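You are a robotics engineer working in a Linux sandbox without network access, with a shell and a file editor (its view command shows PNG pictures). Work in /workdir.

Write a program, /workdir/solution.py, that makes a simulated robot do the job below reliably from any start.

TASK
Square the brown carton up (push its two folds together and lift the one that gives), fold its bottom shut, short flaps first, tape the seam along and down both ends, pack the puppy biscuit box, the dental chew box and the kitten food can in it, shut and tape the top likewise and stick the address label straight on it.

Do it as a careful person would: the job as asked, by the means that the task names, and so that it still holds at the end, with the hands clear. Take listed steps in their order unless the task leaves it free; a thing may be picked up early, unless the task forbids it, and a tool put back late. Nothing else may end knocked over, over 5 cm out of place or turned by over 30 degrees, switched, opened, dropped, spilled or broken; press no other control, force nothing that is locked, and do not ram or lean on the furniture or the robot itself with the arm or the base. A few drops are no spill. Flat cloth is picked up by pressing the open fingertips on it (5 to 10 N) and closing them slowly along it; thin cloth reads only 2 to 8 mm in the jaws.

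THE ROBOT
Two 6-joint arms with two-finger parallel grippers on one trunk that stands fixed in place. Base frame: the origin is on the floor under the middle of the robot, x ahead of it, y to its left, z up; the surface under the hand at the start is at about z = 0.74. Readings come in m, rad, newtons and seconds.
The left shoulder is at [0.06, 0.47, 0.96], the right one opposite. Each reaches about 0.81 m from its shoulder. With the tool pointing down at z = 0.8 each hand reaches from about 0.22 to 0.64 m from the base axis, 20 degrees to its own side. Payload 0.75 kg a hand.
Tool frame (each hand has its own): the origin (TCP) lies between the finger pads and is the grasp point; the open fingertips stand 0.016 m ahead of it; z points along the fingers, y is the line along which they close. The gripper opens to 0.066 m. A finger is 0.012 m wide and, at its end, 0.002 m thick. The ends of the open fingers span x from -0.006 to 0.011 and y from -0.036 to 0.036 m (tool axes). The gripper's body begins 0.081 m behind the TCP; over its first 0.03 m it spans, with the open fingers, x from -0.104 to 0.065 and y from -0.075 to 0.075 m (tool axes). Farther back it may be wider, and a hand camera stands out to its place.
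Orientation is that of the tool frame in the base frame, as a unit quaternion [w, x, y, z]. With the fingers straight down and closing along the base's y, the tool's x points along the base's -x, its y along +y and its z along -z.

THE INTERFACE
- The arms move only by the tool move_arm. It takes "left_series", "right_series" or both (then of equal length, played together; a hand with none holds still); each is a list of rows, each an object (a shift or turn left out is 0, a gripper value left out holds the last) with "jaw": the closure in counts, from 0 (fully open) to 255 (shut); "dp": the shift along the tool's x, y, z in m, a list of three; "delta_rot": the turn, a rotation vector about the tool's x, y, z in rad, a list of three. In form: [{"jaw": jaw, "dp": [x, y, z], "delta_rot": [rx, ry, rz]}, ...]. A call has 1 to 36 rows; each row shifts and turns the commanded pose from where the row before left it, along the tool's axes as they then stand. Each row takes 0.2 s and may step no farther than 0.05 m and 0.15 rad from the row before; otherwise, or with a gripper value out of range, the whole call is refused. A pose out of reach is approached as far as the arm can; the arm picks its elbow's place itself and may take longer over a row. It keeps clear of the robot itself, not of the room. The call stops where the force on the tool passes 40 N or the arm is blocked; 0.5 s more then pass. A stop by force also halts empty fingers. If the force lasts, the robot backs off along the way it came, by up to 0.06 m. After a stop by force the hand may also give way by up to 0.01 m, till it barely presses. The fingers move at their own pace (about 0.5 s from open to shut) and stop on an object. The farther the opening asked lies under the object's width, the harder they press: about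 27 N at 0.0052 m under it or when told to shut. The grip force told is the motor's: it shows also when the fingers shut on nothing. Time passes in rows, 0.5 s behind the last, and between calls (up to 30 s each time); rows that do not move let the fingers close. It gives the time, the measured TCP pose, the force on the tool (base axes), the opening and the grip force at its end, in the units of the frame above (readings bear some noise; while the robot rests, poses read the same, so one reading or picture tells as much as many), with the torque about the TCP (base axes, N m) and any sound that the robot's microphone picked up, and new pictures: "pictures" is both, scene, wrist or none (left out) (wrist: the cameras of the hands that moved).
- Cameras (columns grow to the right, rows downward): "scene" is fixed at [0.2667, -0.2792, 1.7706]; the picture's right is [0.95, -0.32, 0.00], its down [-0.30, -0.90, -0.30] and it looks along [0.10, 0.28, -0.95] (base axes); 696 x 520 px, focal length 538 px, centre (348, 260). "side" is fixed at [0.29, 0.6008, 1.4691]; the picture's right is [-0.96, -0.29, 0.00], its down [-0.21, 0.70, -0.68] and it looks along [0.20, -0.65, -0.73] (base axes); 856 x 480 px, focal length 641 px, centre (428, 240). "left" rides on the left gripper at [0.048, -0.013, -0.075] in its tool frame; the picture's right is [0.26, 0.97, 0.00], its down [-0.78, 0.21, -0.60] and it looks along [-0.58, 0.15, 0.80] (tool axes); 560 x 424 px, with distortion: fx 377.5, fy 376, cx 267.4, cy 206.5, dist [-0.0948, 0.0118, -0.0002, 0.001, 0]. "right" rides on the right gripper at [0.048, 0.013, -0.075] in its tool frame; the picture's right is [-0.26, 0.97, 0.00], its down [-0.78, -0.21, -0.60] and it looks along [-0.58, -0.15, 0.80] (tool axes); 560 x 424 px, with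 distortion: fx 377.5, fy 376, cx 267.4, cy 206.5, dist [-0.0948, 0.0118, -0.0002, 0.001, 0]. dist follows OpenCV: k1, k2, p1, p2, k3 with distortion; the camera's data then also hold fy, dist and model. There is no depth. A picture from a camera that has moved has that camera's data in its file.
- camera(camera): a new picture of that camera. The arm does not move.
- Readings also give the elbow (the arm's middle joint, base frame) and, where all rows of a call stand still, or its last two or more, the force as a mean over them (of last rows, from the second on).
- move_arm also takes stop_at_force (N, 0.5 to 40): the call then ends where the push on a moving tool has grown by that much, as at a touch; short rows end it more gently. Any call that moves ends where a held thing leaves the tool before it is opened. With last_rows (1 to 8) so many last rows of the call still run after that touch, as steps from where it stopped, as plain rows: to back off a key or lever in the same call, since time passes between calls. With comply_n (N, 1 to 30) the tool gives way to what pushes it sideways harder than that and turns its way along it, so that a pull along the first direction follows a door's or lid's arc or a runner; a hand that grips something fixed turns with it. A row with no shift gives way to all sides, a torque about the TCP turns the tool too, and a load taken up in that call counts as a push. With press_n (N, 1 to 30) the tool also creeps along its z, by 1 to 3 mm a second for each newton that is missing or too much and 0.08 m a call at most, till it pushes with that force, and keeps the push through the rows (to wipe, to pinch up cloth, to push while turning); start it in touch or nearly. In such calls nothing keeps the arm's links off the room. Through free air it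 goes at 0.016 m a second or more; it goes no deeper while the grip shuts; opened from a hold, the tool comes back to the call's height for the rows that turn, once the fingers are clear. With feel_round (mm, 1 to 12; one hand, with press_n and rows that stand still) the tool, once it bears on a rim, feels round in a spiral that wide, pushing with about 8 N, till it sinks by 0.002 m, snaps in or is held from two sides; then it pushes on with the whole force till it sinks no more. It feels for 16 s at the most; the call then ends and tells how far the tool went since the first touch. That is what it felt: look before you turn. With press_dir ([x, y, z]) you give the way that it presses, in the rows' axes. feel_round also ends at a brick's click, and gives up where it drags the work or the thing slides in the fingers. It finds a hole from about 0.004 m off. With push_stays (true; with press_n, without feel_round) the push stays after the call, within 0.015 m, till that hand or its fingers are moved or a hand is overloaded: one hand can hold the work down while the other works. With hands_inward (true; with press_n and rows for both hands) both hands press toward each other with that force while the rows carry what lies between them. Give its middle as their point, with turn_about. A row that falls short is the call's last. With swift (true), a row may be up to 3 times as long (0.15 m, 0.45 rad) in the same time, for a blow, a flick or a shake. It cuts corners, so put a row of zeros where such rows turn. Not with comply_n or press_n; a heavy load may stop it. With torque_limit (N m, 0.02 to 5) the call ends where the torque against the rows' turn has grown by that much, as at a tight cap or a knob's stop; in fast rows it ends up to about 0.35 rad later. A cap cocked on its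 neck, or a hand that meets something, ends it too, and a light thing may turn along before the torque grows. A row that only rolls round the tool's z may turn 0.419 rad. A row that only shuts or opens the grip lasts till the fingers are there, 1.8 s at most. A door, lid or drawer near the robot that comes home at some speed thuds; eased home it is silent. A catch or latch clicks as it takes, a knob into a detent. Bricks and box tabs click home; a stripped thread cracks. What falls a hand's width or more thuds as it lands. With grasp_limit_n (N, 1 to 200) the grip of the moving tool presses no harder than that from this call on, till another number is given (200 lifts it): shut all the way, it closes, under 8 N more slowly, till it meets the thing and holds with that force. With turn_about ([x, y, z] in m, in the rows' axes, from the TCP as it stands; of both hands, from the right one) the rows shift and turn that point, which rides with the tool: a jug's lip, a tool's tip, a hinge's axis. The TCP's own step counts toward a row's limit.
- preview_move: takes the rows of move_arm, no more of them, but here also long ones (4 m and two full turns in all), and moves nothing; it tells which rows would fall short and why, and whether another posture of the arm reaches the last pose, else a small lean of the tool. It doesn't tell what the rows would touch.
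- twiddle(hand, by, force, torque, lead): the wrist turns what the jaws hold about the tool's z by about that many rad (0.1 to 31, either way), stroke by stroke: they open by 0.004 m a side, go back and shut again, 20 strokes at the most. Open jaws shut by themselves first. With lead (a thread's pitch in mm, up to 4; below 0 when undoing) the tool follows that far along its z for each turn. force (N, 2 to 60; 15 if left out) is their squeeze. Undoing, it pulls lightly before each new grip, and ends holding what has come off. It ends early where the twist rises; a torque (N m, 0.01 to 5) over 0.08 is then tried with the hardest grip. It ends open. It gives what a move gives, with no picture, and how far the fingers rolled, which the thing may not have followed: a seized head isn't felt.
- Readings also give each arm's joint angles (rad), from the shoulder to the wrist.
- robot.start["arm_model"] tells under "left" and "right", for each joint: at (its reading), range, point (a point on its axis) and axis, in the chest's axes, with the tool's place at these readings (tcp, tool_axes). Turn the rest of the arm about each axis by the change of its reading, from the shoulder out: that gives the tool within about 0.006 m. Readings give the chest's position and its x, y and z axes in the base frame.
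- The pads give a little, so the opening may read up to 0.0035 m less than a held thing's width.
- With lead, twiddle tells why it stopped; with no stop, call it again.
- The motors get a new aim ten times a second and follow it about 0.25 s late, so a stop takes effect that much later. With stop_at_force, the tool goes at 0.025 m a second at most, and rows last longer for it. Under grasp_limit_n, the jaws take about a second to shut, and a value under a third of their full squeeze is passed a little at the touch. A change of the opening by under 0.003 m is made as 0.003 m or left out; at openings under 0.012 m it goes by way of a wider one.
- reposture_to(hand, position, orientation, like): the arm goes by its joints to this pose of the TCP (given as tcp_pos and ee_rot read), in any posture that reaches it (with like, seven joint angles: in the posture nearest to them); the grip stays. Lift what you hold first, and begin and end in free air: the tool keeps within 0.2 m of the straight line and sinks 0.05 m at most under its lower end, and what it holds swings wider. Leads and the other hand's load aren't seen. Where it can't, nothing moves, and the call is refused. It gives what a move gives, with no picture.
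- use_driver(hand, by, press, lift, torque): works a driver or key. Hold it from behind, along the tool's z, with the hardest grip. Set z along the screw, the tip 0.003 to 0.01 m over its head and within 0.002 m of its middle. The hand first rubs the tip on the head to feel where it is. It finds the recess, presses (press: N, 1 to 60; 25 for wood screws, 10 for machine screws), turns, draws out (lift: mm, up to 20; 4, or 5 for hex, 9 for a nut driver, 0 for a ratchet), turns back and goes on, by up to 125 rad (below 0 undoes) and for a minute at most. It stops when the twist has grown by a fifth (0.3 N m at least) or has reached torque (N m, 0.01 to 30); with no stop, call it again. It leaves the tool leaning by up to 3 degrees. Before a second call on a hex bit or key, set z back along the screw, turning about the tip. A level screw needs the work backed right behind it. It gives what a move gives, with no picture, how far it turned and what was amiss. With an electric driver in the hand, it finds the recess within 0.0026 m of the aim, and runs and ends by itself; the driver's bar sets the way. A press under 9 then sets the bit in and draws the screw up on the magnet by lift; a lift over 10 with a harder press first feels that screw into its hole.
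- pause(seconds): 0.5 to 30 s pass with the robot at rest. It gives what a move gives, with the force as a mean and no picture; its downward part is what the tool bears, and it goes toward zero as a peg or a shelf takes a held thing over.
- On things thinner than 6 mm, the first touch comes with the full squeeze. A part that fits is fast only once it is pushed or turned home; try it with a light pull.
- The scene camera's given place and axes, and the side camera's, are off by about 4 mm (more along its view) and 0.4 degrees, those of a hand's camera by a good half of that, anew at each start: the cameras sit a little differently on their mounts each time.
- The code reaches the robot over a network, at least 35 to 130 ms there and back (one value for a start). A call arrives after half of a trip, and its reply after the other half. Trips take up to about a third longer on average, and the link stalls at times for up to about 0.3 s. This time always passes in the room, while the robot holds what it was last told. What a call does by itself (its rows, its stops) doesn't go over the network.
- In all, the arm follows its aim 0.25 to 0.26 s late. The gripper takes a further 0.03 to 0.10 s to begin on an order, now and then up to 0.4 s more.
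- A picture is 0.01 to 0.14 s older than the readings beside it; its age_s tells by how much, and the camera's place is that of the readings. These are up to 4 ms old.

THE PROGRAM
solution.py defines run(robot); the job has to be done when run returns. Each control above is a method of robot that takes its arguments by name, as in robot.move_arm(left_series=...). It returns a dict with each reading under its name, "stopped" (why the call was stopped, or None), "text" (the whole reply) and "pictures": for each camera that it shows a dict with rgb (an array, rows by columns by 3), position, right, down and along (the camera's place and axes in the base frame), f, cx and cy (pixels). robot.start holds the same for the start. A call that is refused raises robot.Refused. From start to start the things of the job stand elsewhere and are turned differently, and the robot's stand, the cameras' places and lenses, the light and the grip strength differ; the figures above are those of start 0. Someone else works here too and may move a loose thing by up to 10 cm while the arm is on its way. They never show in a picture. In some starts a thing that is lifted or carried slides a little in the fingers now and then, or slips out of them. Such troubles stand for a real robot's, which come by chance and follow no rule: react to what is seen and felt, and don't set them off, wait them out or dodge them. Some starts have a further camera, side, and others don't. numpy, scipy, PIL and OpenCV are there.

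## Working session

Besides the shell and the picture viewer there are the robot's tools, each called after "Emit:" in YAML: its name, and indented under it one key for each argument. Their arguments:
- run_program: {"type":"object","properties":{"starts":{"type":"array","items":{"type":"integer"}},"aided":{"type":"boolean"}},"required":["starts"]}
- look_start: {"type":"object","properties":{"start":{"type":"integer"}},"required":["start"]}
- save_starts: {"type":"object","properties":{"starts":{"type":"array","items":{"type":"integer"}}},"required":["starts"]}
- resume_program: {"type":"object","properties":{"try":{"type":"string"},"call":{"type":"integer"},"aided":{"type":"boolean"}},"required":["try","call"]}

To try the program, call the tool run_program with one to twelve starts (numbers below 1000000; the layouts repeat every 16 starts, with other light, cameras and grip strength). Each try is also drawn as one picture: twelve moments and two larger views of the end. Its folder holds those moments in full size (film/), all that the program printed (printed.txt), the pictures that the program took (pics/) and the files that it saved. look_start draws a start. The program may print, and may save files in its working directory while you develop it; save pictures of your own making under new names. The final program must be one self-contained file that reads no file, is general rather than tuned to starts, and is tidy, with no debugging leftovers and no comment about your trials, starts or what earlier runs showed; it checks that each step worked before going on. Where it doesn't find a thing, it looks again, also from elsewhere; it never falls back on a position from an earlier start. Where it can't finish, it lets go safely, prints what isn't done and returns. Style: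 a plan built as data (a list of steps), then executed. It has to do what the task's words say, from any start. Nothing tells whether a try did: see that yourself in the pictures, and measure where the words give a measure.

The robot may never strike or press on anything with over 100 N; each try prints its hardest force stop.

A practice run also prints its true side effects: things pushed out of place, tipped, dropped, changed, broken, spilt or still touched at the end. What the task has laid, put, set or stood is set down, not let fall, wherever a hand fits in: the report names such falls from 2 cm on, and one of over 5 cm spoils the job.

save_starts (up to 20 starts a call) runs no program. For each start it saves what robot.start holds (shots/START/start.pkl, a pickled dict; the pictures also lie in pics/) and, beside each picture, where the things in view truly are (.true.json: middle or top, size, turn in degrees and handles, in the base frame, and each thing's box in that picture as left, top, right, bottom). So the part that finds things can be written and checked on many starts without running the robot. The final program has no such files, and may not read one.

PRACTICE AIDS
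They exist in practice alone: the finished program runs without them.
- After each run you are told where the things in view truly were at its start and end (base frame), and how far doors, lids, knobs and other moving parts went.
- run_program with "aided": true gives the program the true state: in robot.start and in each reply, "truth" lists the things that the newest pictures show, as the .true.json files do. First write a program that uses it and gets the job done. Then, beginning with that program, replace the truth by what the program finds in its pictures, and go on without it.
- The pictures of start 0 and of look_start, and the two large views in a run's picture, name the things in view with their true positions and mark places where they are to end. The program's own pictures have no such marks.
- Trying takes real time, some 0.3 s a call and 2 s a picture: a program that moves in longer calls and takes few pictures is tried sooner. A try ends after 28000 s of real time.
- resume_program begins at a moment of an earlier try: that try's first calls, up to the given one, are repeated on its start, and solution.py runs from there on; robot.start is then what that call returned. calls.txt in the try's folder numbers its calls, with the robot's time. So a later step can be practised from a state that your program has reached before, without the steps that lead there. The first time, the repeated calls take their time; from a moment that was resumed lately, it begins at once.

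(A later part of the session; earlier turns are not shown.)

Emit:
run_program:
  starts: [1,7,9,14,19,20,22,28,32,34,40,43]
  aided: true

```text
start 1: the program ran to its end; ended at 1142 s after 512 calls; force stops 0; side effects: none; picture: runs/132_start1/film.png
truly, at the start (base frame, m): brown carton middle [0.46, -0.113, 0.742], turned -90.0 degrees; puppy biscuit box middle [0.481, 0.086, 0.759], turned 70.0 degrees; brown carton inside top [0.415, -0.113, 0.828], turned -90.0 degrees; dental chew box middle [0.313, 0.223, 0.756], turned 93.0 degrees; kitten food can middle [0.317, 0.087, 0.759], turned 77.0 degrees; address label middle [0.575, 0.147, 0.815], turned -90.0 degrees; brown carton left bottom flap middle [0.37, -0.077, 0.749], turned to 0.0 degrees (shut 90.0, open 0.0); brown carton front bottom flap middle [0.366, -0.113, 0.742], turned to 0.0 degrees (shut 90.0, open 0.0); brown carton back bottom flap middle [0.366, -0.282, 0.752], turned to 0.0 degrees (shut 90.0, open 0.0); brown carton left wall middle [0.46, -0.077, 0.749], turned to 2.0 degrees (shut 90.0, open 0.0); orange ball middle [0.327, 0.301, 0.762], turned -90.0 degrees; brown carton right bottom flap middle [0.37, -0.318, 0.745], turned to -0.0 degrees (shut 90.0, open 0.0); brown carton back wall middle [0.46, -0.282, 0.752], turned to 178.0 degrees (shut 90.0, open 0.0); blue ball middle [0.389, 0.301, 0.762], turned -90.0 degrees; brown carton right wall middle [0.46, -0.318, 0.745], turned to 2.0 degrees (shut 90.0, open 0.0); brown carton left top flap middle [0.55, -0.077, 0.749], turned to 0.0 degrees (shut 90.0, open 0.0)
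truly, at the end (base frame, m): brown carton middle [0.372, -0.226, 0.792], turned 161.0 degrees; address label middle [0.575, 0.147, 0.815], turned -90.0 degrees; brown carton back top flap middle [0.411, -0.101, 0.843], turned to 90.3 degrees (shut 90.0, open 0.0); brown carton right top flap middle [0.325, -0.117, 0.839], turned to 90.0 degrees (shut 90.0, open 0.0); brown carton front top flap middle [0.386, -0.185, 0.843], turned to 90.2 degrees (shut 90.0, open 0.0); brown carton back wall middle [0.426, -0.061, 0.792], turned to 91.2 degrees (shut 90.0, open 0.0); brown carton left top flap middle [0.473, -0.17, 0.839], turned to 90.0 degrees (shut 90.0, open 0.0); brown carton right wall middle [0.284, -0.103, 0.792], turned to 88.8 degrees (shut 90.0, open 0.0); brown carton left wall middle [0.514, -0.183, 0.792], turned to 88.8 degrees (shut 90.0, open 0.0); brown carton back bottom flap middle [0.411, -0.101, 0.742], turned to 90.0 degrees (shut 90.0, open 0.0); brown carton front bottom flap middle [0.386, -0.185, 0.742], turned to 90.0 degrees (shut 90.0, open 0.0); red tape gun middle [0.474, -0.516, 0.769], turned 8.0 degrees; spinner game leaflet middle [0.811, -0.414, 0.873], turned 90.0 degrees; label feeder middle [0.601, 0.147, 0.777], turned -90.0 degrees; carton leaflet middle [0.809, 0.018, 0.873], turned -90.0 degrees; thumb nut middle [0.47, 0.27, 0.747], turned -90.0 degrees
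truly, parts that move: brown carton left bottom flap turns from 90 (shut) to 0 (open) degrees: 0 at the start, 0 to 138.4 on the way, 89.7 at the end; brown carton front bottom flap turns from 90 (shut) to 0 (open) degrees: 0 at the start, -0.4 to 90.3 on the way, 90 at the end; brown carton back bottom flap turns from 90 (shut) to 0 (open) degrees: 0 at the start, 0 to 90.3 on the way, 90 at the end; brown carton left wall turns from 90 (shut) to 0 (open) degrees: 2 at the start, 2 to 132.4 on the way, 88.8 at the end; brown carton right bottom flap turns from 90 (shut) to 0 (open) degrees: -0 at the start, -0 to 137.4 on the way, 89.7 at the end; brown carton back wall turns from 90 (shut) to 0 (open) degrees: 178 at the start, 47.6 to 178 on the way, 91.2 at the end; brown carton right wall turns from 90 (shut) to 0 (open) degrees: 2 at the start, 2 to 132.4 on the way, 88.8 at the end; brown carton left top flap turns from 90 (shut) to 0 (open) degrees: 0 at the start, 0 to 128.1 on the way, 90 at the end

start 7: the program ran to its end; ended at 1130 s after 489 calls; force stops 0; side effects: none; picture: runs/132_start7/film.png
truly, at the start (base frame, m): brown carton middle [0.444, -0.113, 0.742], turned -96.0 degrees; puppy biscuit box middle [0.48, 0.149, 0.759], turned 88.0 degrees; brown carton inside top [0.4, -0.109, 0.828], turned -96.0 degrees; dental chew box middle [0.335, 0.221, 0.756], turned 1.0 degrees; kitten food can middle [0.356, 0.087, 0.759], turned 114.0 degrees; address label middle [0.595, 0.13, 0.815], turned -105.0 degrees; blue ball middle [0.389, 0.301, 0.762], turned -90.0 degrees; orange ball middle [0.327, 0.301, 0.762], turned -90.0 degrees; brown carton front bottom flap middle [0.351, -0.104, 0.742], turned to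 0.0 degrees (shut 90.0, open 0.0); brown carton left bottom flap middle [0.358, -0.069, 0.749], turned to 0.0 degrees (shut 90.0, open 0.0); brown carton back bottom flap middle [0.335, -0.273, 0.752], turned to 0.0 degrees (shut 90.0, open 0.0); brown carton left wall middle [0.448, -0.078, 0.749], turned to 2.0 degrees (shut 90.0, open 0.0); yellow ball middle [0.389, 0.363, 0.762], turned -90.0 degrees; thumb nut middle [0.47, 0.27, 0.747], turned -90.0 degrees; green ball middle [0.327, 0.363, 0.762], turned -90.0 degrees; ball stand middle [0.358, 0.332, 0.744], turned -90.0 degrees
truly, at the end (base frame, m): brown carton middle [0.344, -0.218, 0.792], turned 155.0 degrees; address label middle [0.393, -0.092, 0.845], turned -115.0 degrees; brown carton front top flap middle [0.362, -0.179, 0.843], turned to 90.1 degrees (shut 90.0, open 0.0); brown carton right top flap middle [0.309, -0.104, 0.839], turned to 90.0 degrees (shut 90.0, open 0.0); brown carton back top flap middle [0.396, -0.099, 0.843], turned to 90.3 degrees (shut 90.0, open 0.0); brown carton left top flap middle [0.45, -0.173, 0.839], turned to 90.0 degrees (shut 90.0, open 0.0); brown carton back wall middle [0.415, -0.06, 0.792], turned to 91.3 degrees (shut 90.0, open 0.0); brown carton right wall middle [0.269, -0.087, 0.792], turned to 88.7 degrees (shut 90.0, open 0.0); brown carton left wall middle [0.49, -0.191, 0.792], turned to 88.7 degrees (shut 90.0, open 0.0); label feeder middle [0.62, 0.123, 0.777], turned -105.0 degrees; thumb nut middle [0.47, 0.27, 0.747], turned -90.0 degrees; blue ball middle [0.389, 0.301, 0.762], turned -90.0 degrees; orange ball middle [0.327, 0.301, 0.762], turned -90.0 degrees; pompom teaser middle [0.56, 0.267, 0.778], turned -90.0 degrees
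truly, parts that move: brown carton front bottom flap turns from 90 (shut) to 0 (open) degrees: 0 at the start, 0 to 90.3 on the way, 90 at the end; brown carton left bottom flap turns from 90 (shut) to 0 (open) degrees: 0 at the start, 0 to 137.6 on the way, 89.7 at the end; brown carton back bottom flap turns from 90 (shut) to 0 (open) degrees: 0 at the start, 0 to 90.3 on the way, 90 at the end; brown carton left wall turns from 90 (shut) to 0 (open) degrees: 2 at the start, 2 to 135 on the way, 88.7 at the end; brown carton right wall turns from 90 (shut) to 0 (open) degrees: 2 at the start, 2 to 135 on the way, 88.7 at the end; brown carton right bottom flap turns from 90 (shut) to 0 (open) degrees: -0 at the start, -0 to 137.7 on the way, 89.7 at the end; brown carton back wall turns from 90 (shut) to 0 (open) degrees: 178 at the start, 45 to 178 on the way, 91.3 at the end; brown carton right top flap turns from 90 (shut) to 0 (open) degrees: -0 at the start, -0.2 to 127.8 on the way, 90 at the end

start 9: the program ran to its end; ended at 1113 s after 522 calls; force stops 0; side effects: none; picture: runs/132_start9/film.png
truly, at the start (base frame, m): brown carton middle [0.423, -0.127, 0.742], turned -87.0 degrees; puppy biscuit box middle [0.477, 0.121, 0.759], turned 15.0 degrees; brown carton inside top [0.379, -0.129, 0.828], turned -87.0 degrees; dental chew box middle [0.33, 0.197, 0.756], turned -179.0 degrees; kitten food can middle [0.342, 0.096, 0.759], turned 113.0 degrees; address label middle [0.601, 0.118, 0.815], turned -100.0 degrees; orange ball middle [0.327, 0.301, 0.762], turned -90.0 degrees; blue ball middle [0.389, 0.301, 0.762], turned -90.0 degrees; brown carton left bottom flap middle [0.332, -0.096, 0.749], turned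 to 0.0 degrees (shut 90.0, open 0.0); brown carton front bottom flap middle [0.329, -0.131, 0.742], turned to 0.0 degrees (shut 90.0, open 0.0); green ball middle [0.327, 0.363, 0.762], turned -90.0 degrees; ball stand middle [0.358, 0.333, 0.744], turned -90.0 degrees; thumb nut middle [0.47, 0.271, 0.747], turned -90.0 degrees; yellow ball middle [0.389, 0.363, 0.762], turned -90.0 degrees; brown carton left wall middle [0.421, -0.092, 0.749], turned to 2.0 degrees (shut 90.0, open 0.0); pompom teaser middle [0.56, 0.267, 0.778], turned -90.0 degrees
truly, at the end (base frame, m): brown carton middle [0.368, -0.221, 0.792], turned 161.0 degrees; address label middle [0.402, -0.092, 0.845], turned -109.0 degrees; brown carton front top flap middle [0.382, -0.181, 0.843], turned to 90.1 degrees (shut 90.0, open 0.0); brown carton back top flap middle [0.406, -0.097, 0.843], turned to 90.3 degrees (shut 90.0, open 0.0); brown carton right top flap middle [0.32, -0.113, 0.839], turned to 90.0 degrees (shut 90.0, open 0.0); brown carton left top flap middle [0.468, -0.164, 0.839], turned to 90.0 degrees (shut 90.0, open 0.0); brown carton back wall middle [0.42, -0.056, 0.792], turned to 91.3 degrees (shut 90.0, open 0.0); brown carton right wall middle [0.278, -0.1, 0.792], turned to 88.7 degrees (shut 90.0, open 0.0); brown carton left wall middle [0.51, -0.177, 0.792], turned to 88.7 degrees (shut 90.0, open 0.0); brown carton front bottom flap middle [0.382, -0.181, 0.742], turned to 90.0 degrees (shut 90.0, open 0.0); label feeder middle [0.627, 0.114, 0.777], turned -100.0 degrees; thumb nut middle [0.47, 0.271, 0.747], turned -90.0 degrees; blue ball middle [0.389, 0.301, 0.762], turned -90.0 degrees; orange ball middle [0.327, 0.301, 0.762], turned -90.0 degrees
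truly, parts that move: brown carton left bottom flap turns from 90 (shut) to 0 (open) degrees: 0 at the start, 0 to 137.2 on the way, 89.7 at the end; brown carton front bottom flap turns from 90 (shut) to 0 (open) degrees: 0 at the start, 0 to 90.3 on the way, 90 at the end; brown carton left wall turns from 90 (shut) to 0 (open) degrees: 2 at the start, 2 to 134.6 on the way, 88.7 at the end; brown carton right bottom flap turns from 90 (shut) to 0 (open) degrees: -0 at the start, -0 to 138 on the way, 89.7 at the end; brown carton back bottom flap turns from 90 (shut) to 0 (open) degrees: 0 at the start, 0 to 90.3 on the way, 90 at the end; brown carton right wall turns from 90 (shut) to 0 (open) degrees: 2 at the start, 2 to 134.6 on the way, 88.7 at the end; brown carton back wall turns from 90 (shut) to 0 (open) degrees: 178 at the start, 45.4 to 178 on the way, 91.3 at the end; brown carton right top flap turns from 90 (shut) to 0 (open) degrees: -0 at the start, -0.1 to 127.8 on the way, 90 at the end

start 14: the program ran to its end; ended at 1153 s after 525 calls; force stops 0; side effects: none; picture: runs/132_start14/film.png
truly, at the start (base frame, m): brown carton middle [0.454, -0.135, 0.742], turned -78.0 degrees; puppy biscuit box middle [0.427, 0.101, 0.759], turned 179.0 degrees; brown carton inside top [0.411, -0.145, 0.828], turned -78.0 degrees; dental chew box middle [0.403, 0.199, 0.756], turned 12.0 degrees; kitten food can middle [0.319, 0.054, 0.759], turned 163.0 degrees; address label middle [0.594, 0.129, 0.815], turned -90.0 degrees; orange ball middle [0.327, 0.301, 0.762], turned -90.0 degrees; blue ball middle [0.389, 0.301, 0.762], turned -90.0 degrees; brown carton front bottom flap middle [0.363, -0.155, 0.742], turned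 to 0.0 degrees (shut 90.0, open 0.0); brown carton left bottom flap middle [0.359, -0.12, 0.749], turned to 0.0 degrees (shut 90.0, open 0.0); thumb nut middle [0.47, 0.27, 0.747], turned -90.0 degrees; brown carton back bottom flap middle [0.399, -0.321, 0.752], turned to 0.0 degrees (shut 90.0, open 0.0); brown carton left wall middle [0.447, -0.101, 0.749], turned to 2.0 degrees (shut 90.0, open 0.0); ball stand middle [0.358, 0.332, 0.744], turned -90.0 degrees; brown carton back wall middle [0.491, -0.301, 0.752], turned to 178.0 degrees (shut 90.0, open 0.0); green ball middle [0.327, 0.363, 0.762], turned -90.0 degrees
truly, at the end (base frame, m): brown carton middle [0.377, -0.228, 0.792], turned 162.0 degrees; address label middle [0.412, -0.098, 0.845], turned -108.0 degrees; brown carton front top flap middle [0.39, -0.187, 0.843], turned to 90.1 degrees (shut 90.0, open 0.0); brown carton back top flap middle [0.414, -0.103, 0.843], turned to 90.3 degrees (shut 90.0, open 0.0); brown carton right top flap middle [0.327, -0.12, 0.839], turned to 90.0 degrees (shut 90.0, open 0.0); brown carton left top flap middle [0.476, -0.17, 0.839], turned to 90.0 degrees (shut 90.0, open 0.0); brown carton back wall middle [0.427, -0.062, 0.792], turned to 91.3 degrees (shut 90.0, open 0.0); brown carton right wall middle [0.286, -0.107, 0.792], turned to 88.7 degrees (shut 90.0, open 0.0); brown carton left wall middle [0.518, -0.183, 0.792], turned to 88.7 degrees (shut 90.0, open 0.0); label feeder middle [0.62, 0.129, 0.777], turned -90.0 degrees; thumb nut middle [0.47, 0.27, 0.747], turned -90.0 degrees; blue ball middle [0.389, 0.301, 0.762], turned -90.0 degrees; orange ball middle [0.327, 0.301, 0.762], turned -90.0 degrees
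truly, parts that move: brown carton front bottom flap turns from 90 (shut) to 0 (open) degrees: 0 at the start, -0.4 to 90.3 on the way, 90 at the end; brown carton left bottom flap turns from 90 (shut) to 0 (open) degrees: 0 at the start, 0 to 137.5 on the way, 89.7 at the end; brown carton back bottom flap turns from 90 (shut) to 0 (open) degrees: 0 at the start, 0 to 90.3 on the way, 90 at the end; brown carton left wall turns from 90 (shut) to 0 (open) degrees: 2 at the start, 2 to 133 on the way, 88.7 at the end; brown carton back wall turns from 90 (shut) to 0 (open) degrees: 178 at the start, 47 to 178 on the way, 91.3 at the end; brown carton right bottom flap turns from 90 (shut) to 0 (open) degrees: -0 at the start, -0 to 137.5 on the way, 89.7 at the end; brown carton right wall turns from 90 (shut) to 0 (open) degrees: 2 at the start, 2 to 133 on the way, 88.7 at the end; brown carton left top flap turns from 90 (shut) to 0 (open) degrees: 0 at the start, -0.2 to 131.4 on the way, 90 at the end

start 19: the program ran to its end; ended at 1188 s after 549 calls; force stops 0; side effects: none; picture: runs/132_start19/film.png
truly, at the start (base frame, m): brown carton middle [0.373, -0.189, 0.742], turned -88.0 degrees; puppy biscuit box middle [0.409, 0.07, 0.759], turned -117.0 degrees; brown carton inside top [0.328, -0.191, 0.828], turned -88.0 degrees; dental chew box middle [0.319, 0.175, 0.756], turned -173.0 degrees; kitten food can middle [0.293, 0.07, 0.759], turned -81.0 degrees; address label middle [0.544, 0.123, 0.815], turned -95.0 degrees; brown carton left wall middle [0.371, -0.154, 0.749], turned to 2.0 degrees (shut 90.0, open 0.0); brown carton left bottom flap middle [0.281, -0.158, 0.749], turned to 0.0 degrees (shut 90.0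, open 0.0); brown carton front bottom flap middle [0.279, -0.193, 0.742], turned to 0.0 degrees (shut 90.0, open 0.0); brown carton left top flap middle [0.461, -0.151, 0.749], turned to 0.0 degrees (shut 90.0, open 0.0); brown carton front top flap middle [0.466, -0.186, 0.742], turned to 0.0 degrees (shut 90.0, open 0.0); brown carton back wall middle [0.38, -0.359, 0.752], turned to 178.0 degrees (shut 90.0, open 0.0); brown carton back bottom flap middle [0.286, -0.363, 0.752], turned to 0.0 degrees (shut 90.0, open 0.0); brown carton back top flap middle [0.474, -0.355, 0.752], turned to 0.0 degrees (shut 90.0, open 0.0); orange ball middle [0.277, 0.251, 0.762], turned -90.0 degrees; blue ball middle [0.339, 0.251, 0.762], turned -90.0 degrees
truly, at the end (base frame, m): brown carton middle [0.335, -0.232, 0.792], turned 146.0 degrees; address label middle [0.403, -0.114, 0.845], turned -123.0 degrees; brown carton front top flap middle [0.359, -0.197, 0.843], turned to 90.1 degrees (shut 90.0, open 0.0); brown carton back top flap middle [0.405, -0.122, 0.843], turned to 90.3 degrees (shut 90.0, open 0.0); brown carton left top flap middle [0.447, -0.204, 0.839], turned to 90.0 degrees (shut 90.0, open 0.0); brown carton right top flap middle [0.317, -0.115, 0.839], turned to 90.0 degrees (shut 90.0, open 0.0); brown carton back wall middle [0.429, -0.086, 0.792], turned to 91.2 degrees (shut 90.0, open 0.0); brown carton right wall middle [0.281, -0.091, 0.792], turned to 88.8 degrees (shut 90.0, open 0.0); brown carton left wall middle [0.483, -0.227, 0.792], turned to 88.8 degrees (shut 90.0, open 0.0); label feeder middle [0.57, 0.121, 0.777], turned -95.0 degrees; pompom teaser middle [0.51, 0.217, 0.778], turned -90.0 degrees; thumb nut middle [0.42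, 0.22, 0.747], turned -90.0 degrees; blue ball middle [0.339, 0.251, 0.762], turned -90.0 degrees; orange ball middle [0.277, 0.251, 0.762], turned -90.0 degrees
truly, parts that move: brown carton left wall turns from 90 (shut) to 0 (open) degrees: 2 at the start, 2 to 135 on the way, 88.8 at the end; brown carton left bottom flap turns from 90 (shut) to 0 (open) degrees: 0 at the start, 0 to 137.3 on the way, 89.7 at the end; brown carton front bottom flap turns from 90 (shut) to 0 (open) degrees: 0 at the start, 0 to 90.3 on the way, 90 at the end; brown carton left top flap turns from 90 (shut) to 0 (open) degrees: 0 at the start, -0.6 to 128.3 on the way, 90 at the end; brown carton front top flap turns from 90 (shut) to 0 (open) degrees: 0 at the start, -2.2 to 90.3 on the way, 90.1 at the end; brown carton back wall turns from 90 (shut) to 0 (open) degrees: 178 at the start, 45 to 178 on the way, 91.2 at the end; brown carton back bottom flap turns from 90 (shut) to 0 (open) degrees: 0 at the start, 0 to 90.3 on the way, 90 at the end; brown carton back top flap turns from 90 (shut) to 0 (open) degrees: 0 at the start, -0.4 to 90.3 on the way, 90.3 at the end

start 20: the program ran to its end; ended at 1208 s after 567 calls; force stops 0; side effects: none; picture: runs/132_start20/film.png
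truly, at the start (base frame, m): brown carton middle [0.493, -0.005, 0.742], turned -84.0 degrees; puppy biscuit box middle [0.467, 0.215, 0.759], turned -90.0 degrees; brown carton inside top [0.449, -0.009, 0.828], turned -84.0 degrees; dental chew box middle [0.362, 0.3, 0.756], turned -76.0 degrees; kitten food can middle [0.325, 0.179, 0.759], turned -85.0 degrees; address label middle [0.555, 0.2, 0.815], turned -87.0 degrees; blue ball middle [0.389, 0.401, 0.762], turned -90.0 degrees; orange ball middle [0.327, 0.401, 0.762], turned -90.0 degrees; thumb nut middle [0.47, 0.37, 0.747], turned -90.0 degrees; pompom teaser middle [0.56, 0.367, 0.778], turned -90.0 degrees; yellow ball middle [0.389, 0.463, 0.762], turned -90.0 degrees; ball stand middle [0.358, 0.432, 0.744], turned -90.0 degrees; green ball middle [0.327, 0.463, 0.762], turned -90.0 degrees; label feeder middle [0.581, 0.202, 0.777], turned -87.0 degrees; brown carton left bottom flap middle [0.4, 0.021, 0.749], turned to 0.0 degrees (shut 90.0, open 0.0); brown carton front bottom flap middle [0.4, -0.015, 0.742], turned to 0.0 degrees (shut 90.0, open 0.0)
truly, at the end (base frame, m): brown carton middle [0.37, -0.219, 0.792], turned 161.0 degrees; address label middle [0.407, -0.094, 0.845], turned -109.0 degrees; brown carton front top flap middle [0.384, -0.178, 0.843], turned to 90.1 degrees (shut 90.0, open 0.0); brown carton back top flap middle [0.411, -0.095, 0.843], turned to 90.3 degrees (shut 90.0, open 0.0); brown carton right top flap middle [0.323, -0.111, 0.839], turned to 90.0 degrees (shut 90.0, open 0.0); brown carton left top flap middle [0.472, -0.162, 0.839], turned to 90.0 degrees (shut 90.0, open 0.0); brown carton back wall middle [0.425, -0.054, 0.792], turned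 to 90.4 degrees (shut 90.0, open 0.0); brown carton right wall middle [0.282, -0.098, 0.792], turned to 89.6 degrees (shut 90.0, open 0.0); brown carton left wall middle [0.513, -0.175, 0.792], turned to 89.6 degrees (shut 90.0, open 0.0); red tape gun middle [0.468, -0.388, 0.769], turned 25.0 degrees; label feeder middle [0.581, 0.202, 0.777], turned -87.0 degrees
truly, parts that move: brown carton left bottom flap turns from 90 (shut) to 0 (open) degrees: 0 at the start, 0 to 128.6 on the way, 89.7 at the end; brown carton front bottom flap turns from 90 (shut) to 0 (open) degrees: 0 at the start, -0.1 to 90.3 on the way, 90 at the end; brown carton left wall turns from 90 (shut) to 0 (open) degrees: 2 at the start, 2 to 134.8 on the way, 89.6 at the end; brown carton right bottom flap turns from 90 (shut) to 0 (open) degrees: -0 at the start, -0 to 128.6 on the way, 89.7 at the end; brown carton right wall turns from 90 (shut) to 0 (open) degrees: 2 at the start, 2 to 134.8 on the way, 89.6 at the end; brown carton back bottom flap turns from 90 (shut) to 0 (open) degrees: 0 at the start, 0 to 90.3 on the way, 90 at the end; brown carton back wall turns from 90 (shut) to 0 (open) degrees: 178 at the start, 45.2 to 178 on the way, 90.4 at the end; brown carton back top flap turns from 90 (shut) to 0 (open) degrees: 0 at the start, -0.9 to 90.3 on the way, 90.3 at the end

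start 22: the program ran to its end; ended at 1114 s after 496 calls; force stops 0; side effects: none; picture: runs/132_start22/film.png
truly, at the start (base frame, m): brown carton middle [0.372, -0.172, 0.742], turned -92.0 degrees; puppy biscuit box middle [0.402, 0.034, 0.759], turned -146.0 degrees; brown carton inside top [0.327, -0.17, 0.828], turned -92.0 degrees; dental chew box middle [0.351, 0.153, 0.756], turned 117.0 degrees; kitten food can middle [0.289, 0.048, 0.759], turned -75.0 degrees; address label middle [0.529, 0.062, 0.815], turned -82.0 degrees; brown carton left wall middle [0.373, -0.137, 0.749], turned to 2.0 degrees (shut 90.0, open 0.0); brown carton front top flap middle [0.466, -0.175, 0.742], turned to 0.0 degrees (shut 90.0, open 0.0); brown carton left top flap middle [0.463, -0.14, 0.749], turned to 0.0 degrees (shut 90.0, open 0.0); brown carton back wall middle [0.366, -0.341, 0.752], turned to 178.0 degrees (shut 90.0, open 0.0); blue ball middle [0.339, 0.251, 0.762], turned -90.0 degrees; thumb nut middle [0.42, 0.221, 0.747], turned -90.0 degrees; brown carton back top flap middle [0.46, -0.345, 0.752], turned to 0.0 degrees (shut 90.0, open 0.0); orange ball middle [0.277, 0.251, 0.762], turned -90.0 degrees; brown carton front bottom flap middle [0.278, -0.168, 0.742], turned to 0.0 degrees (shut 90.0, open 0.0); brown carton left bottom flap middle [0.283, -0.133, 0.749], turned to 0.0 degrees (shut 90.0, open 0.0)
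truly, at the end (base frame, m): brown carton middle [0.335, -0.217, 0.792], turned 154.0 degrees; address label middle [0.389, -0.097, 0.845], turned -117.0 degrees; brown carton front top flap middle [0.354, -0.178, 0.843], turned to 90.1 degrees (shut 90.0, open 0.0); brown carton back top flap middle [0.39, -0.098, 0.843], turned to 90.3 degrees (shut 90.0, open 0.0); brown carton right top flap middle [0.302, -0.103, 0.839], turned to 90.0 degrees (shut 90.0, open 0.0); brown carton left top flap middle [0.442, -0.174, 0.839], turned to 90.0 degrees (shut 90.0, open 0.0); brown carton back wall middle [0.409, -0.059, 0.792], turned to 91.3 degrees (shut 90.0, open 0.0); brown carton right wall middle [0.263, -0.084, 0.792], turned to 88.7 degrees (shut 90.0, open 0.0); brown carton left wall middle [0.481, -0.192, 0.792], turned to 88.7 degrees (shut 90.0, open 0.0); label feeder middle [0.555, 0.065, 0.777], turned -82.0 degrees; thumb nut middle [0.42, 0.221, 0.747], turned -90.0 degrees; pompom teaser middle [0.51, 0.217, 0.778], turned -90.0 degrees; blue ball middle [0.339, 0.251, 0.762], turned -90.0 degrees; orange ball middle [0.277, 0.251, 0.762], turned -90.0 degrees; carton leaflet middle [0.747, -0.028, 0.873], turned -89.0 degrees; ball stand middle [0.308, 0.283, 0.744], turned -90.0 degrees
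truly, parts that move: brown carton left wall turns from 90 (shut) to 0 (open) degrees: 2 at the start, 2 to 133 on the way, 88.7 at the end; brown carton front top flap turns from 90 (shut) to 0 (open) degrees: 0 at the start, -0.2 to 90.3 on the way, 90.1 at the end; brown carton left top flap turns from 90 (shut) to 0 (open) degrees: 0 at the start, -0.2 to 128.2 on the way, 90 at the end; brown carton back wall turns from 90 (shut) to 0 (open) degrees: 178 at the start, 47 to 178 on the way, 91.3 at the end; brown carton back top flap turns from 90 (shut) to 0 (open) degrees: 0 at the start, -0.8 to 90.3 on the way, 90.3 at the end; brown carton front bottom flap turns from 90 (shut) to 0 (open) degrees: 0 at the start, 0 to 90.3 on the way, 90 at the end; brown carton left bottom flap turns from 90 (shut) to 0 (open) degrees: 0 at the start, 0 to 137.9 on the way, 89.7 at the end; brown carton back bottom flap turns from 90 (shut) to 0 (open) degrees: 0 at the start, 0 to 90.3 on the way, 90 at the end

start 28: the program ran to its end; ended at 1221 s after 559 calls; force stops 0; side effects: none; picture: runs/132_start28/film.png
truly, at the start (base frame, m): brown carton middle [0.435, -0.103, 0.742], turned -69.0 degrees; puppy biscuit box middle [0.431, 0.142, 0.759], turned 103.0 degrees; brown carton inside top [0.393, -0.119, 0.828], turned -69.0 degrees; dental chew box middle [0.334, 0.251, 0.756], turned -136.0 degrees; kitten food can middle [0.282, 0.023, 0.759], turned -78.0 degrees; address label middle [0.536, 0.151, 0.815], turned -85.0 degrees; brown carton left wall middle [0.422, -0.07, 0.749], turned to 2.0 degrees (shut 90.0, open 0.0); brown carton left bottom flap middle [0.338, -0.102, 0.749], turned to 0.0 degrees (shut 90.0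, open 0.0); brown carton front bottom flap middle [0.347, -0.137, 0.742], turned to 0.0 degrees (shut 90.0, open 0.0); brown carton left top flap middle [0.507, -0.039, 0.749], turned to 0.0 degrees (shut 90.0, open 0.0); brown carton front top flap middle [0.523, -0.07, 0.742], turned to 0.0 degrees (shut 90.0, open 0.0); brown carton back wall middle [0.495, -0.262, 0.752], turned to 178.0 degrees (shut 90.0, open 0.0); brown carton back bottom flap middle [0.407, -0.295, 0.752], turned to 0.0 degrees (shut 90.0, open 0.0); brown carton back top flap middle [0.583, -0.229, 0.752], turned to 0.0 degrees (shut 90.0, open 0.0); blue ball middle [0.339, 0.351, 0.762], turned -90.0 degrees; orange ball middle [0.277, 0.351, 0.762], turned -90.0 degrees
truly, at the end (base frame, m): brown carton middle [0.343, -0.209, 0.792], turned 153.0 degrees; address label middle [0.401, -0.095, 0.845], turned -118.0 degrees; brown carton front top flap middle [0.363, -0.17, 0.843], turned to 90.1 degrees (shut 90.0, open 0.0); brown carton back top flap middle [0.4, -0.091, 0.843], turned to 90.3 degrees (shut 90.0, open 0.0); brown carton right top flap middle [0.312, -0.094, 0.839], turned to 90.0 degrees (shut 90.0, open 0.0); brown carton left top flap middle [0.451, -0.168, 0.839], turned to 90.0 degrees (shut 90.0, open 0.0); brown carton back wall middle [0.42, -0.053, 0.792], turned to 91.2 degrees (shut 90.0, open 0.0); brown carton right wall middle [0.273, -0.075, 0.792], turned to 88.8 degrees (shut 90.0, open 0.0); brown carton left wall middle [0.49, -0.187, 0.792], turned to 88.8 degrees (shut 90.0, open 0.0); label feeder middle [0.562, 0.154, 0.777], turned -85.0 degrees
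truly, parts that move: brown carton left wall turns from 90 (shut) to 0 (open) degrees: 2 at the start, 2 to 132.4 on the way, 88.8 at the end; brown carton left bottom flap turns from 90 (shut) to 0 (open) degrees: 0 at the start, 0 to 137.6 on the way, 89.7 at the end; brown carton front bottom flap turns from 90 (shut) to 0 (open) degrees: 0 at the start, -0.4 to 90.3 on the way, 90 at the end; brown carton left top flap turns from 90 (shut) to 0 (open) degrees: 0 at the start, 0 to 127.7 on the way, 90 at the end; brown carton front top flap turns from 90 (shut) to 0 (open) degrees: 0 at the start, -1 to 90.3 on the way, 90.1 at the end; brown carton back wall turns from 90 (shut) to 0 (open) degrees: 178 at the start, 47.6 to 178 on the way, 91.2 at the end; brown carton back bottom flap turns from 90 (shut) to 0 (open) degrees: 0 at the start, 0 to 90.4 on the way, 90 at the end; brown carton back top flap turns from 90 (shut) to 0 (open) degrees: 0 at the start, -0.5 to 90.3 on the way, 90.3 at the end

start 32: the program ran to its end; ended at 773 s after 278 calls; force stops 0; side effects: none; picture: runs/132_start32/film.png
truly, at the start (base frame, m): brown carton middle [0.46, -0.113, 0.742], turned -90.0 degrees; puppy biscuit box middle [0.445, 0.138, 0.759], turned -86.0 degrees; brown carton inside top [0.415, -0.113, 0.828], turned -90.0 degrees; dental chew box middle [0.316, 0.192, 0.756], turned 68.0 degrees; kitten food can middle [0.369, 0.095, 0.759], turned -88.0 degrees; address label middle [0.575, 0.148, 0.815], turned -90.0 degrees; brown carton left bottom flap middle [0.37, -0.077, 0.749], turned to 0.0 degrees (shut 90.0, open 0.0); brown carton front bottom flap middle [0.366, -0.113, 0.742], turned to 0.0 degrees (shut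 90.0, open 0.0); brown carton left wall middle [0.46, -0.077, 0.749], turned to 2.0 degrees (shut 90.0, open 0.0); brown carton back bottom flap middle [0.366, -0.282, 0.752], turned to 0.0 degrees (shut 90.0, open 0.0); brown carton back wall middle [0.46, -0.282, 0.752], turned to 178.0 degrees (shut 90.0, open 0.0); brown carton left top flap middle [0.55, -0.077, 0.749], turned to 0.0 degrees (shut 90.0, open 0.0); brown carton front top flap middle [0.554, -0.113, 0.742], turned to 0.0 degrees (shut 90.0, open 0.0); orange ball middle [0.327, 0.301, 0.762], turned -90.0 degrees; brown carton back top flap middle [0.554, -0.282, 0.752], turned to 0.0 degrees (shut 90.0, open 0.0); blue ball middle [0.389, 0.301, 0.762], turned -90.0 degrees
truly, at the end (base frame, m): brown carton middle [0.323, -0.212, 0.876], turned -27.0 degrees; puppy biscuit box middle [0.445, 0.138, 0.759], turned -86.0 degrees; brown carton inside top [0.362, -0.135, 0.921], turned -27.0 degrees; dental chew box middle [0.316, 0.192, 0.756], turned 68.0 degrees; kitten food can middle [0.369, 0.095, 0.759], turned -88.0 degrees; address label middle [0.575, 0.148, 0.815], turned -90.0 degrees; brown carton left bottom flap middle [0.293, -0.1, 0.923], turned to 90.0 degrees (shut 90.0, open 0.0); brown carton left wall middle [0.255, -0.08, 0.876], turned to 89.0 degrees (shut 90.0, open 0.0); brown carton right bottom flap middle [0.434, -0.17, 0.923], turned to 90.0 degrees (shut 90.0, open 0.0); brown carton right wall middle [0.472, -0.19, 0.876], turned to 89.0 degrees (shut 90.0, open 0.0); brown carton back bottom flap middle [0.385, -0.097, 0.927], turned to 90.3 degrees (shut 90.0, open 0.0); brown carton front bottom flap middle [0.343, -0.174, 0.927], turned to 90.2 degrees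 (shut 90.0, open 0.0); brown carton back wall middle [0.404, -0.059, 0.876], turned to 91.0 degrees (shut 90.0, open 0.0); brown carton left top flap middle [0.255, -0.08, 0.787], turned to 0.0 degrees (shut 90.0, open 0.0); brown carton right top flap middle [0.472, -0.191, 0.787], turned to -0.0 degrees (shut 90.0, open 0.0); red tape gun middle [0.459, -0.515, 0.769], turned 9.0 degrees
truly, parts that move: brown carton left bottom flap turns from 90 (shut) to 0 (open) degrees: 0 at the start, 0 to 136.8 on the way, 90 at the end; brown carton front bottom flap turns from 90 (shut) to 0 (open) degrees: 0 at the start, -0.3 to 90.3 on the way, 90.2 at the end; brown carton left wall turns from 90 (shut) to 0 (open) degrees: 2 at the start, 2 to 133.6 on the way, 89 at the end; brown carton back bottom flap turns from 90 (shut) to 0 (open) degrees: 0 at the start, -0.7 to 90.3 on the way, 90.3 at the end; brown carton back wall turns from 90 (shut) to 0 (open) degrees: 178 at the start, 46.4 to 178 on the way, 91 at the end; brown carton left top flap turns from 90 (shut) to 0 (open) degrees: 0 at the start, 0 to 0 on the way, 0 at the end; brown carton front top flap turns from 90 (shut) to 0 (open) degrees: 0 at the start, -1 to 3.8 on the way, 1 at the end; brown carton back top flap turns from 90 (shut) to 0 (open) degrees: 0 at the start, -0.5 to 4.6 on the way, 1.7 at the end

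start 34: the program ran to its end; ended at 599 s after 292 calls; force stops 0; side effects: none; picture: runs/132_start34/film.png
truly, at the start (base frame, m): brown carton middle [0.412, -0.149, 0.742], turned -92.0 degrees; puppy biscuit box middle [0.422, 0.121, 0.759], turned 24.0 degrees; brown carton inside top [0.368, -0.148, 0.828], turned -92.0 degrees; dental chew box middle [0.388, 0.031, 0.756], turned -9.0 degrees; kitten food can middle [0.287, 0.036, 0.759], turned -108.0 degrees; address label middle [0.535, 0.052, 0.815], turned -94.0 degrees; brown carton back wall middle [0.407, -0.319, 0.752], turned to 178.0 degrees (shut 90.0, open 0.0); brown carton back top flap middle [0.501, -0.321, 0.752], turned to 0.0 degrees (shut 90.0, open 0.0); brown carton back bottom flap middle [0.313, -0.316, 0.752], turned to 0.0 degrees (shut 90.0, open 0.0); brown carton right top flap middle [0.496, -0.356, 0.745], turned to -0.0 degrees (shut 90.0, open 0.0); brown carton front top flap middle [0.506, -0.152, 0.742], turned to 0.0 degrees (shut 90.0, open 0.0); brown carton left wall middle [0.413, -0.114, 0.749], turned to 2.0 degrees (shut 90.0, open 0.0); brown carton front bottom flap middle [0.319, -0.146, 0.742], turned to 0.0 degrees (shut 90.0, open 0.0); brown carton left top flap middle [0.503, -0.116, 0.749], turned to 0.0 degrees (shut 90.0, open 0.0); blue ball middle [0.339, 0.251, 0.762], turned -90.0 degrees; orange ball middle [0.277, 0.251, 0.762], turned -90.0 degrees
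truly, at the end (base frame, m): brown carton middle [0.428, -0.222, 0.747], turned -88.0 degrees; puppy biscuit box middle [0.422, 0.121, 0.759], turned 24.0 degrees; brown carton inside top [0.384, -0.22, 0.834], turned -88.0 degrees; dental chew box middle [0.384, 0.048, 0.756], turned -11.0 degrees; kitten food can middle [0.287, 0.036, 0.759], turned -108.0 degrees; address label middle [0.535, 0.052, 0.815], turned -94.0 degrees; brown carton back bottom flap middle [0.34, -0.385, 0.811], turned to 0.1 degrees (shut 90.0, open 0.0); brown carton left bottom flap middle [0.337, -0.185, 0.775], turned to 0.1 degrees (shut 90.0, open 0.0); brown carton right bottom flap middle [0.346, -0.425, 0.782], turned to -0.1 degrees (shut 90.0, open 0.0); brown carton back wall middle [0.434, -0.381, 0.811], turned to 161.9 degrees (shut 90.0, open 0.0); brown carton left wall middle [0.427, -0.181, 0.775], turned to 18.1 degrees (shut 90.0, open 0.0); brown carton front bottom flap middle [0.335, -0.226, 0.747], turned to 0.1 degrees (shut 90.0, open 0.0); brown carton right wall middle [0.436, -0.422, 0.782], turned to 18.1 degrees (shut 90.0, open 0.0); brown carton left top flap middle [0.517, -0.178, 0.775], turned to 0.1 degrees (shut 90.0, open 0.0); brown carton back top flap middle [0.528, -0.378, 0.811], turned to 0.2 degrees (shut 90.0, open 0.0); red tape gun middle [0.42, -0.53, 0.769], turned 14.0 degrees
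truly, parts that move: brown carton back wall turns from 90 (shut) to 0 (open) degrees: 178 at the start, 148.3 to 178 on the way, 161.9 at the end; brown carton back top flap turns from 90 (shut) to 0 (open) degrees: 0 at the start, 0 to 0.2 on the way, 0.2 at the end; brown carton back bottom flap turns from 90 (shut) to 0 (open) degrees: 0 at the start, 0 to 0.1 on the way, 0.1 at the end; brown carton right top flap turns from 90 (shut) to 0 (open) degrees: -0 at the start, -0 to 0.1 on the way, 0.1 at the end; brown carton front top flap turns from 90 (shut) to 0 (open) degrees: 0 at the start, 0 to 0.3 on the way, 0.3 at the end; brown carton left wall turns from 90 (shut) to 0 (open) degrees: 2 at the start, 2 to 31.7 on the way, 18.1 at the end; brown carton front bottom flap turns from 90 (shut) to 0 (open) degrees: 0 at the start, 0 to 0.1 on the way, 0.1 at the end; brown carton left top flap turns from 90 (shut) to 0 (open) degrees: 0 at the start, 0 to 0.1 on the way, 0.1 at the end

start 40: the program ran to its end; ended at 652 s after 340 calls; force stops 0; side effects: none; picture: runs/132_start40/film.png
truly, at the start (base frame, m): brown carton middle [0.433, -0.139, 0.742], turned -71.0 degrees; puppy biscuit box middle [0.424, 0.103, 0.759], turned 88.0 degrees; brown carton inside top [0.391, -0.153, 0.828], turned -71.0 degrees; dental chew box middle [0.39, 0.22, 0.756], turned 153.0 degrees; kitten food can middle [0.318, 0.08, 0.759], turned -88.0 degrees; address label middle [0.604, 0.088, 0.815], turned -84.0 degrees; brown carton left bottom flap middle [0.336, -0.134, 0.749], turned to 0.0 degrees (shut 90.0, open 0.0); brown carton front bottom flap middle [0.344, -0.169, 0.742], turned to 0.0 degrees (shut 90.0, open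 0.0); brown carton left wall middle [0.422, -0.105, 0.749], turned to 2.0 degrees (shut 90.0, open 0.0); brown carton back bottom flap middle [0.398, -0.33, 0.752], turned to 0.0 degrees (shut 90.0, open 0.0); brown carton left top flap middle [0.507, -0.077, 0.749], turned to 0.0 degrees (shut 90.0, open 0.0); brown carton front top flap middle [0.522, -0.109, 0.742], turned to 0.0 degrees (shut 90.0, open 0.0); brown carton back wall middle [0.487, -0.3, 0.752], turned to 178.0 degrees (shut 90.0, open 0.0); orange ball middle [0.327, 0.301, 0.762], turned -90.0 degrees; brown carton right bottom flap middle [0.413, -0.362, 0.745], turned to -0.0 degrees (shut 90.0, open 0.0); blue ball middle [0.389, 0.301, 0.762], turned -90.0 degrees
truly, at the end (base frame, m): brown carton middle [0.427, -0.332, 0.792], turned -169.0 degrees; puppy biscuit box middle [0.43, 0.098, 0.759], turned 88.0 degrees; brown carton inside top [0.41, -0.247, 0.748], turned -169.0 degrees; dental chew box middle [0.39, 0.22, 0.756], turned 153.0 degrees; kitten food can middle [0.318, 0.08, 0.759], turned -88.0 degrees; address label middle [0.604, 0.088, 0.815], turned -84.0 degrees; brown carton right top flap middle [0.288, -0.271, 0.882], turned to -0.1 degrees (shut 90.0, open 0.0); brown carton back top flap middle [0.39, -0.164, 0.886], turned to 1.5 degrees (shut 90.0, open 0.0); brown carton front top flap middle [0.427, -0.331, 0.886], turned to 1.4 degrees (shut 90.0, open 0.0); brown carton right wall middle [0.288, -0.271, 0.792], turned to 88.4 degrees (shut 90.0, open 0.0); brown carton back wall middle [0.389, -0.163, 0.792], turned to 91.6 degrees (shut 90.0, open 0.0); brown carton left top flap middle [0.528, -0.224, 0.882], turned to 0.1 degrees (shut 90.0, open 0.0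); brown carton right bottom flap middle [0.331, -0.261, 0.746], turned to 89.9 degrees (shut 90.0, open 0.0); brown carton back bottom flap middle [0.398, -0.205, 0.742], turned to 90.2 degrees (shut 90.0, open 0.0); brown carton front bottom flap middle [0.419, -0.29, 0.742], turned to 90.2 degrees (shut 90.0, open 0.0); brown carton left wall middle [0.528, -0.224, 0.792], turned to 88.4 degrees (shut 90.0, open 0.0)
truly, parts that move: brown carton left bottom flap turns from 90 (shut) to 0 (open) degrees: 0 at the start, 0 to 137.2 on the way, 89.9 at the end; brown carton front bottom flap turns from 90 (shut) to 0 (open) degrees: 0 at the start, 0 to 90.3 on the way, 90.2 at the end; brown carton left wall turns from 90 (shut) to 0 (open) degrees: 2 at the start, 2 to 131.6 on the way, 88.4 at the end; brown carton back bottom flap turns from 90 (shut) to 0 (open) degrees: 0 at the start, 0 to 90.4 on the way, 90.2 at the end; brown carton left top flap turns from 90 (shut) to 0 (open) degrees: 0 at the start, -0.1 to 0.1 on the way, 0.1 at the end; brown carton front top flap turns from 90 (shut) to 0 (open) degrees: 0 at the start, -0.7 to 6.6 on the way, 1.4 at the end; brown carton back wall turns from 90 (shut) to 0 (open) degrees: 178 at the start, 48.4 to 178 on the way, 91.6 at the end; brown carton right bottom flap turns from 90 (shut) to 0 (open) degrees: -0 at the start, -0 to 137.4 on the way, 89.9 at the end

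start 43: the program ran to its end; ended at 599 s after 238 calls; force stops 0; side effects: none; picture: runs/132_start43/film.png
truly, at the start (base frame, m): brown carton middle [0.369, -0.159, 0.742], turned -76.0 degrees; puppy biscuit box middle [0.486, 0.105, 0.759], turned -74.0 degrees; brown carton inside top [0.325, -0.169, 0.828], turned -76.0 degrees; dental chew box middle [0.349, 0.145, 0.756], turned 7.0 degrees; kitten food can middle [0.328, 0.036, 0.759], turned 60.0 degrees; address label middle [0.597, 0.083, 0.815], turned -98.0 degrees; brown carton left wall middle [0.361, -0.124, 0.749], turned to 2.0 degrees (shut 90.0, open 0.0); brown carton left bottom flap middle [0.273, -0.145, 0.749], turned to 0.0 degrees (shut 90.0, open 0.0); brown carton front bottom flap middle [0.278, -0.18, 0.742], turned to 0.0 degrees (shut 90.0, open 0.0); brown carton left top flap middle [0.448, -0.103, 0.749], turned to 0.0 degrees (shut 90.0, open 0.0); brown carton front top flap middle [0.46, -0.137, 0.742], turned to 0.0 degrees (shut 90.0, open 0.0); brown carton back wall middle [0.409, -0.324, 0.752], turned to 178.0 degrees (shut 90.0, open 0.0); brown carton back bottom flap middle [0.317, -0.346, 0.752], turned to 0.0 degrees (shut 90.0, open 0.0); orange ball middle [0.327, 0.301, 0.762], turned -90.0 degrees; brown carton back top flap middle [0.5, -0.302, 0.752], turned to 0.0 degrees (shut 90.0, open 0.0); brown carton right bottom flap middle [0.329, -0.379, 0.745], turned to -0.0 degrees (shut 90.0, open 0.0)
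truly, at the end (base frame, m): brown carton middle [0.371, -0.219, 0.876], turned -26.0 degrees; puppy biscuit box middle [0.486, 0.105, 0.759], turned -74.0 degrees; dental chew box middle [0.349, 0.145, 0.756], turned 7.0 degrees; kitten food can middle [0.33, 0.039, 0.759], turned 60.0 degrees; address label middle [0.597, 0.083, 0.815], turned -98.0 degrees; brown carton front bottom flap middle [0.386, -0.188, 0.953], turned to 53.2 degrees (shut 90.0, open 0.0); brown carton left bottom flap middle [0.339, -0.108, 0.925], turned to 88.2 degrees (shut 90.0, open 0.0); brown carton back bottom flap middle [0.434, -0.095, 0.953], turned to 53.2 degrees (shut 90.0, open 0.0); brown carton left wall middle [0.3, -0.089, 0.876], turned to 89.1 degrees (shut 90.0, open 0.0); brown carton back wall middle [0.448, -0.064, 0.876], turned to 90.9 degrees (shut 90.0, open 0.0); brown carton right bottom flap middle [0.481, -0.175, 0.925], turned to 88.2 degrees (shut 90.0, open 0.0); brown carton front top flap middle [0.372, -0.218, 0.783], turned to 1.5 degrees (shut 90.0, open 0.0); brown carton left top flap middle [0.3, -0.089, 0.787], turned to 0.0 degrees (shut 90.0, open 0.0); brown carton right wall middle [0.52, -0.194, 0.876], turned to 89.1 degrees (shut 90.0, open 0.0); brown carton back top flap middle [0.449, -0.063, 0.783], turned to -0.2 degrees (shut 90.0, open 0.0); brown carton right top flap middle [0.52, -0.194, 0.787], turned to -0.0 degrees (shut 90.0, open 0.0)
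truly, parts that move: brown carton left wall turns from 90 (shut) to 0 (open) degrees: 2 at the start, 2 to 131.8 on the way, 89.1 at the end; brown carton left bottom flap turns from 90 (shut) to 0 (open) degrees: 0 at the start, 0 to 137.1 on the way, 88.2 at the end; brown carton front bottom flap turns from 90 (shut) to 0 (open) degrees: 0 at the start, -1.1 to 90.3 on the way, 53.2 at the end; brown carton left top flap turns from 90 (shut) to 0 (open) degrees: 0 at the start, 0 to 0 on the way, 0 at the end; brown carton front top flap turns from 90 (shut) to 0 (open) degrees: 0 at the start, 0 to 3 on the way, 1.5 at the end; brown carton back wall turns from 90 (shut) to 0 (open) degrees: 178 at the start, 48.2 to 178 on the way, 90.9 at the end; brown carton back bottom flap turns from 90 (shut) to 0 (open) degrees: 0 at the start, 0 to 90.3 on the way, 53.2 at the end; brown carton back top flap turns from 90 (shut) to 0 (open) degrees: 0 at the start, -0.9 to 1.1 on the way, -0.2 at the end
```

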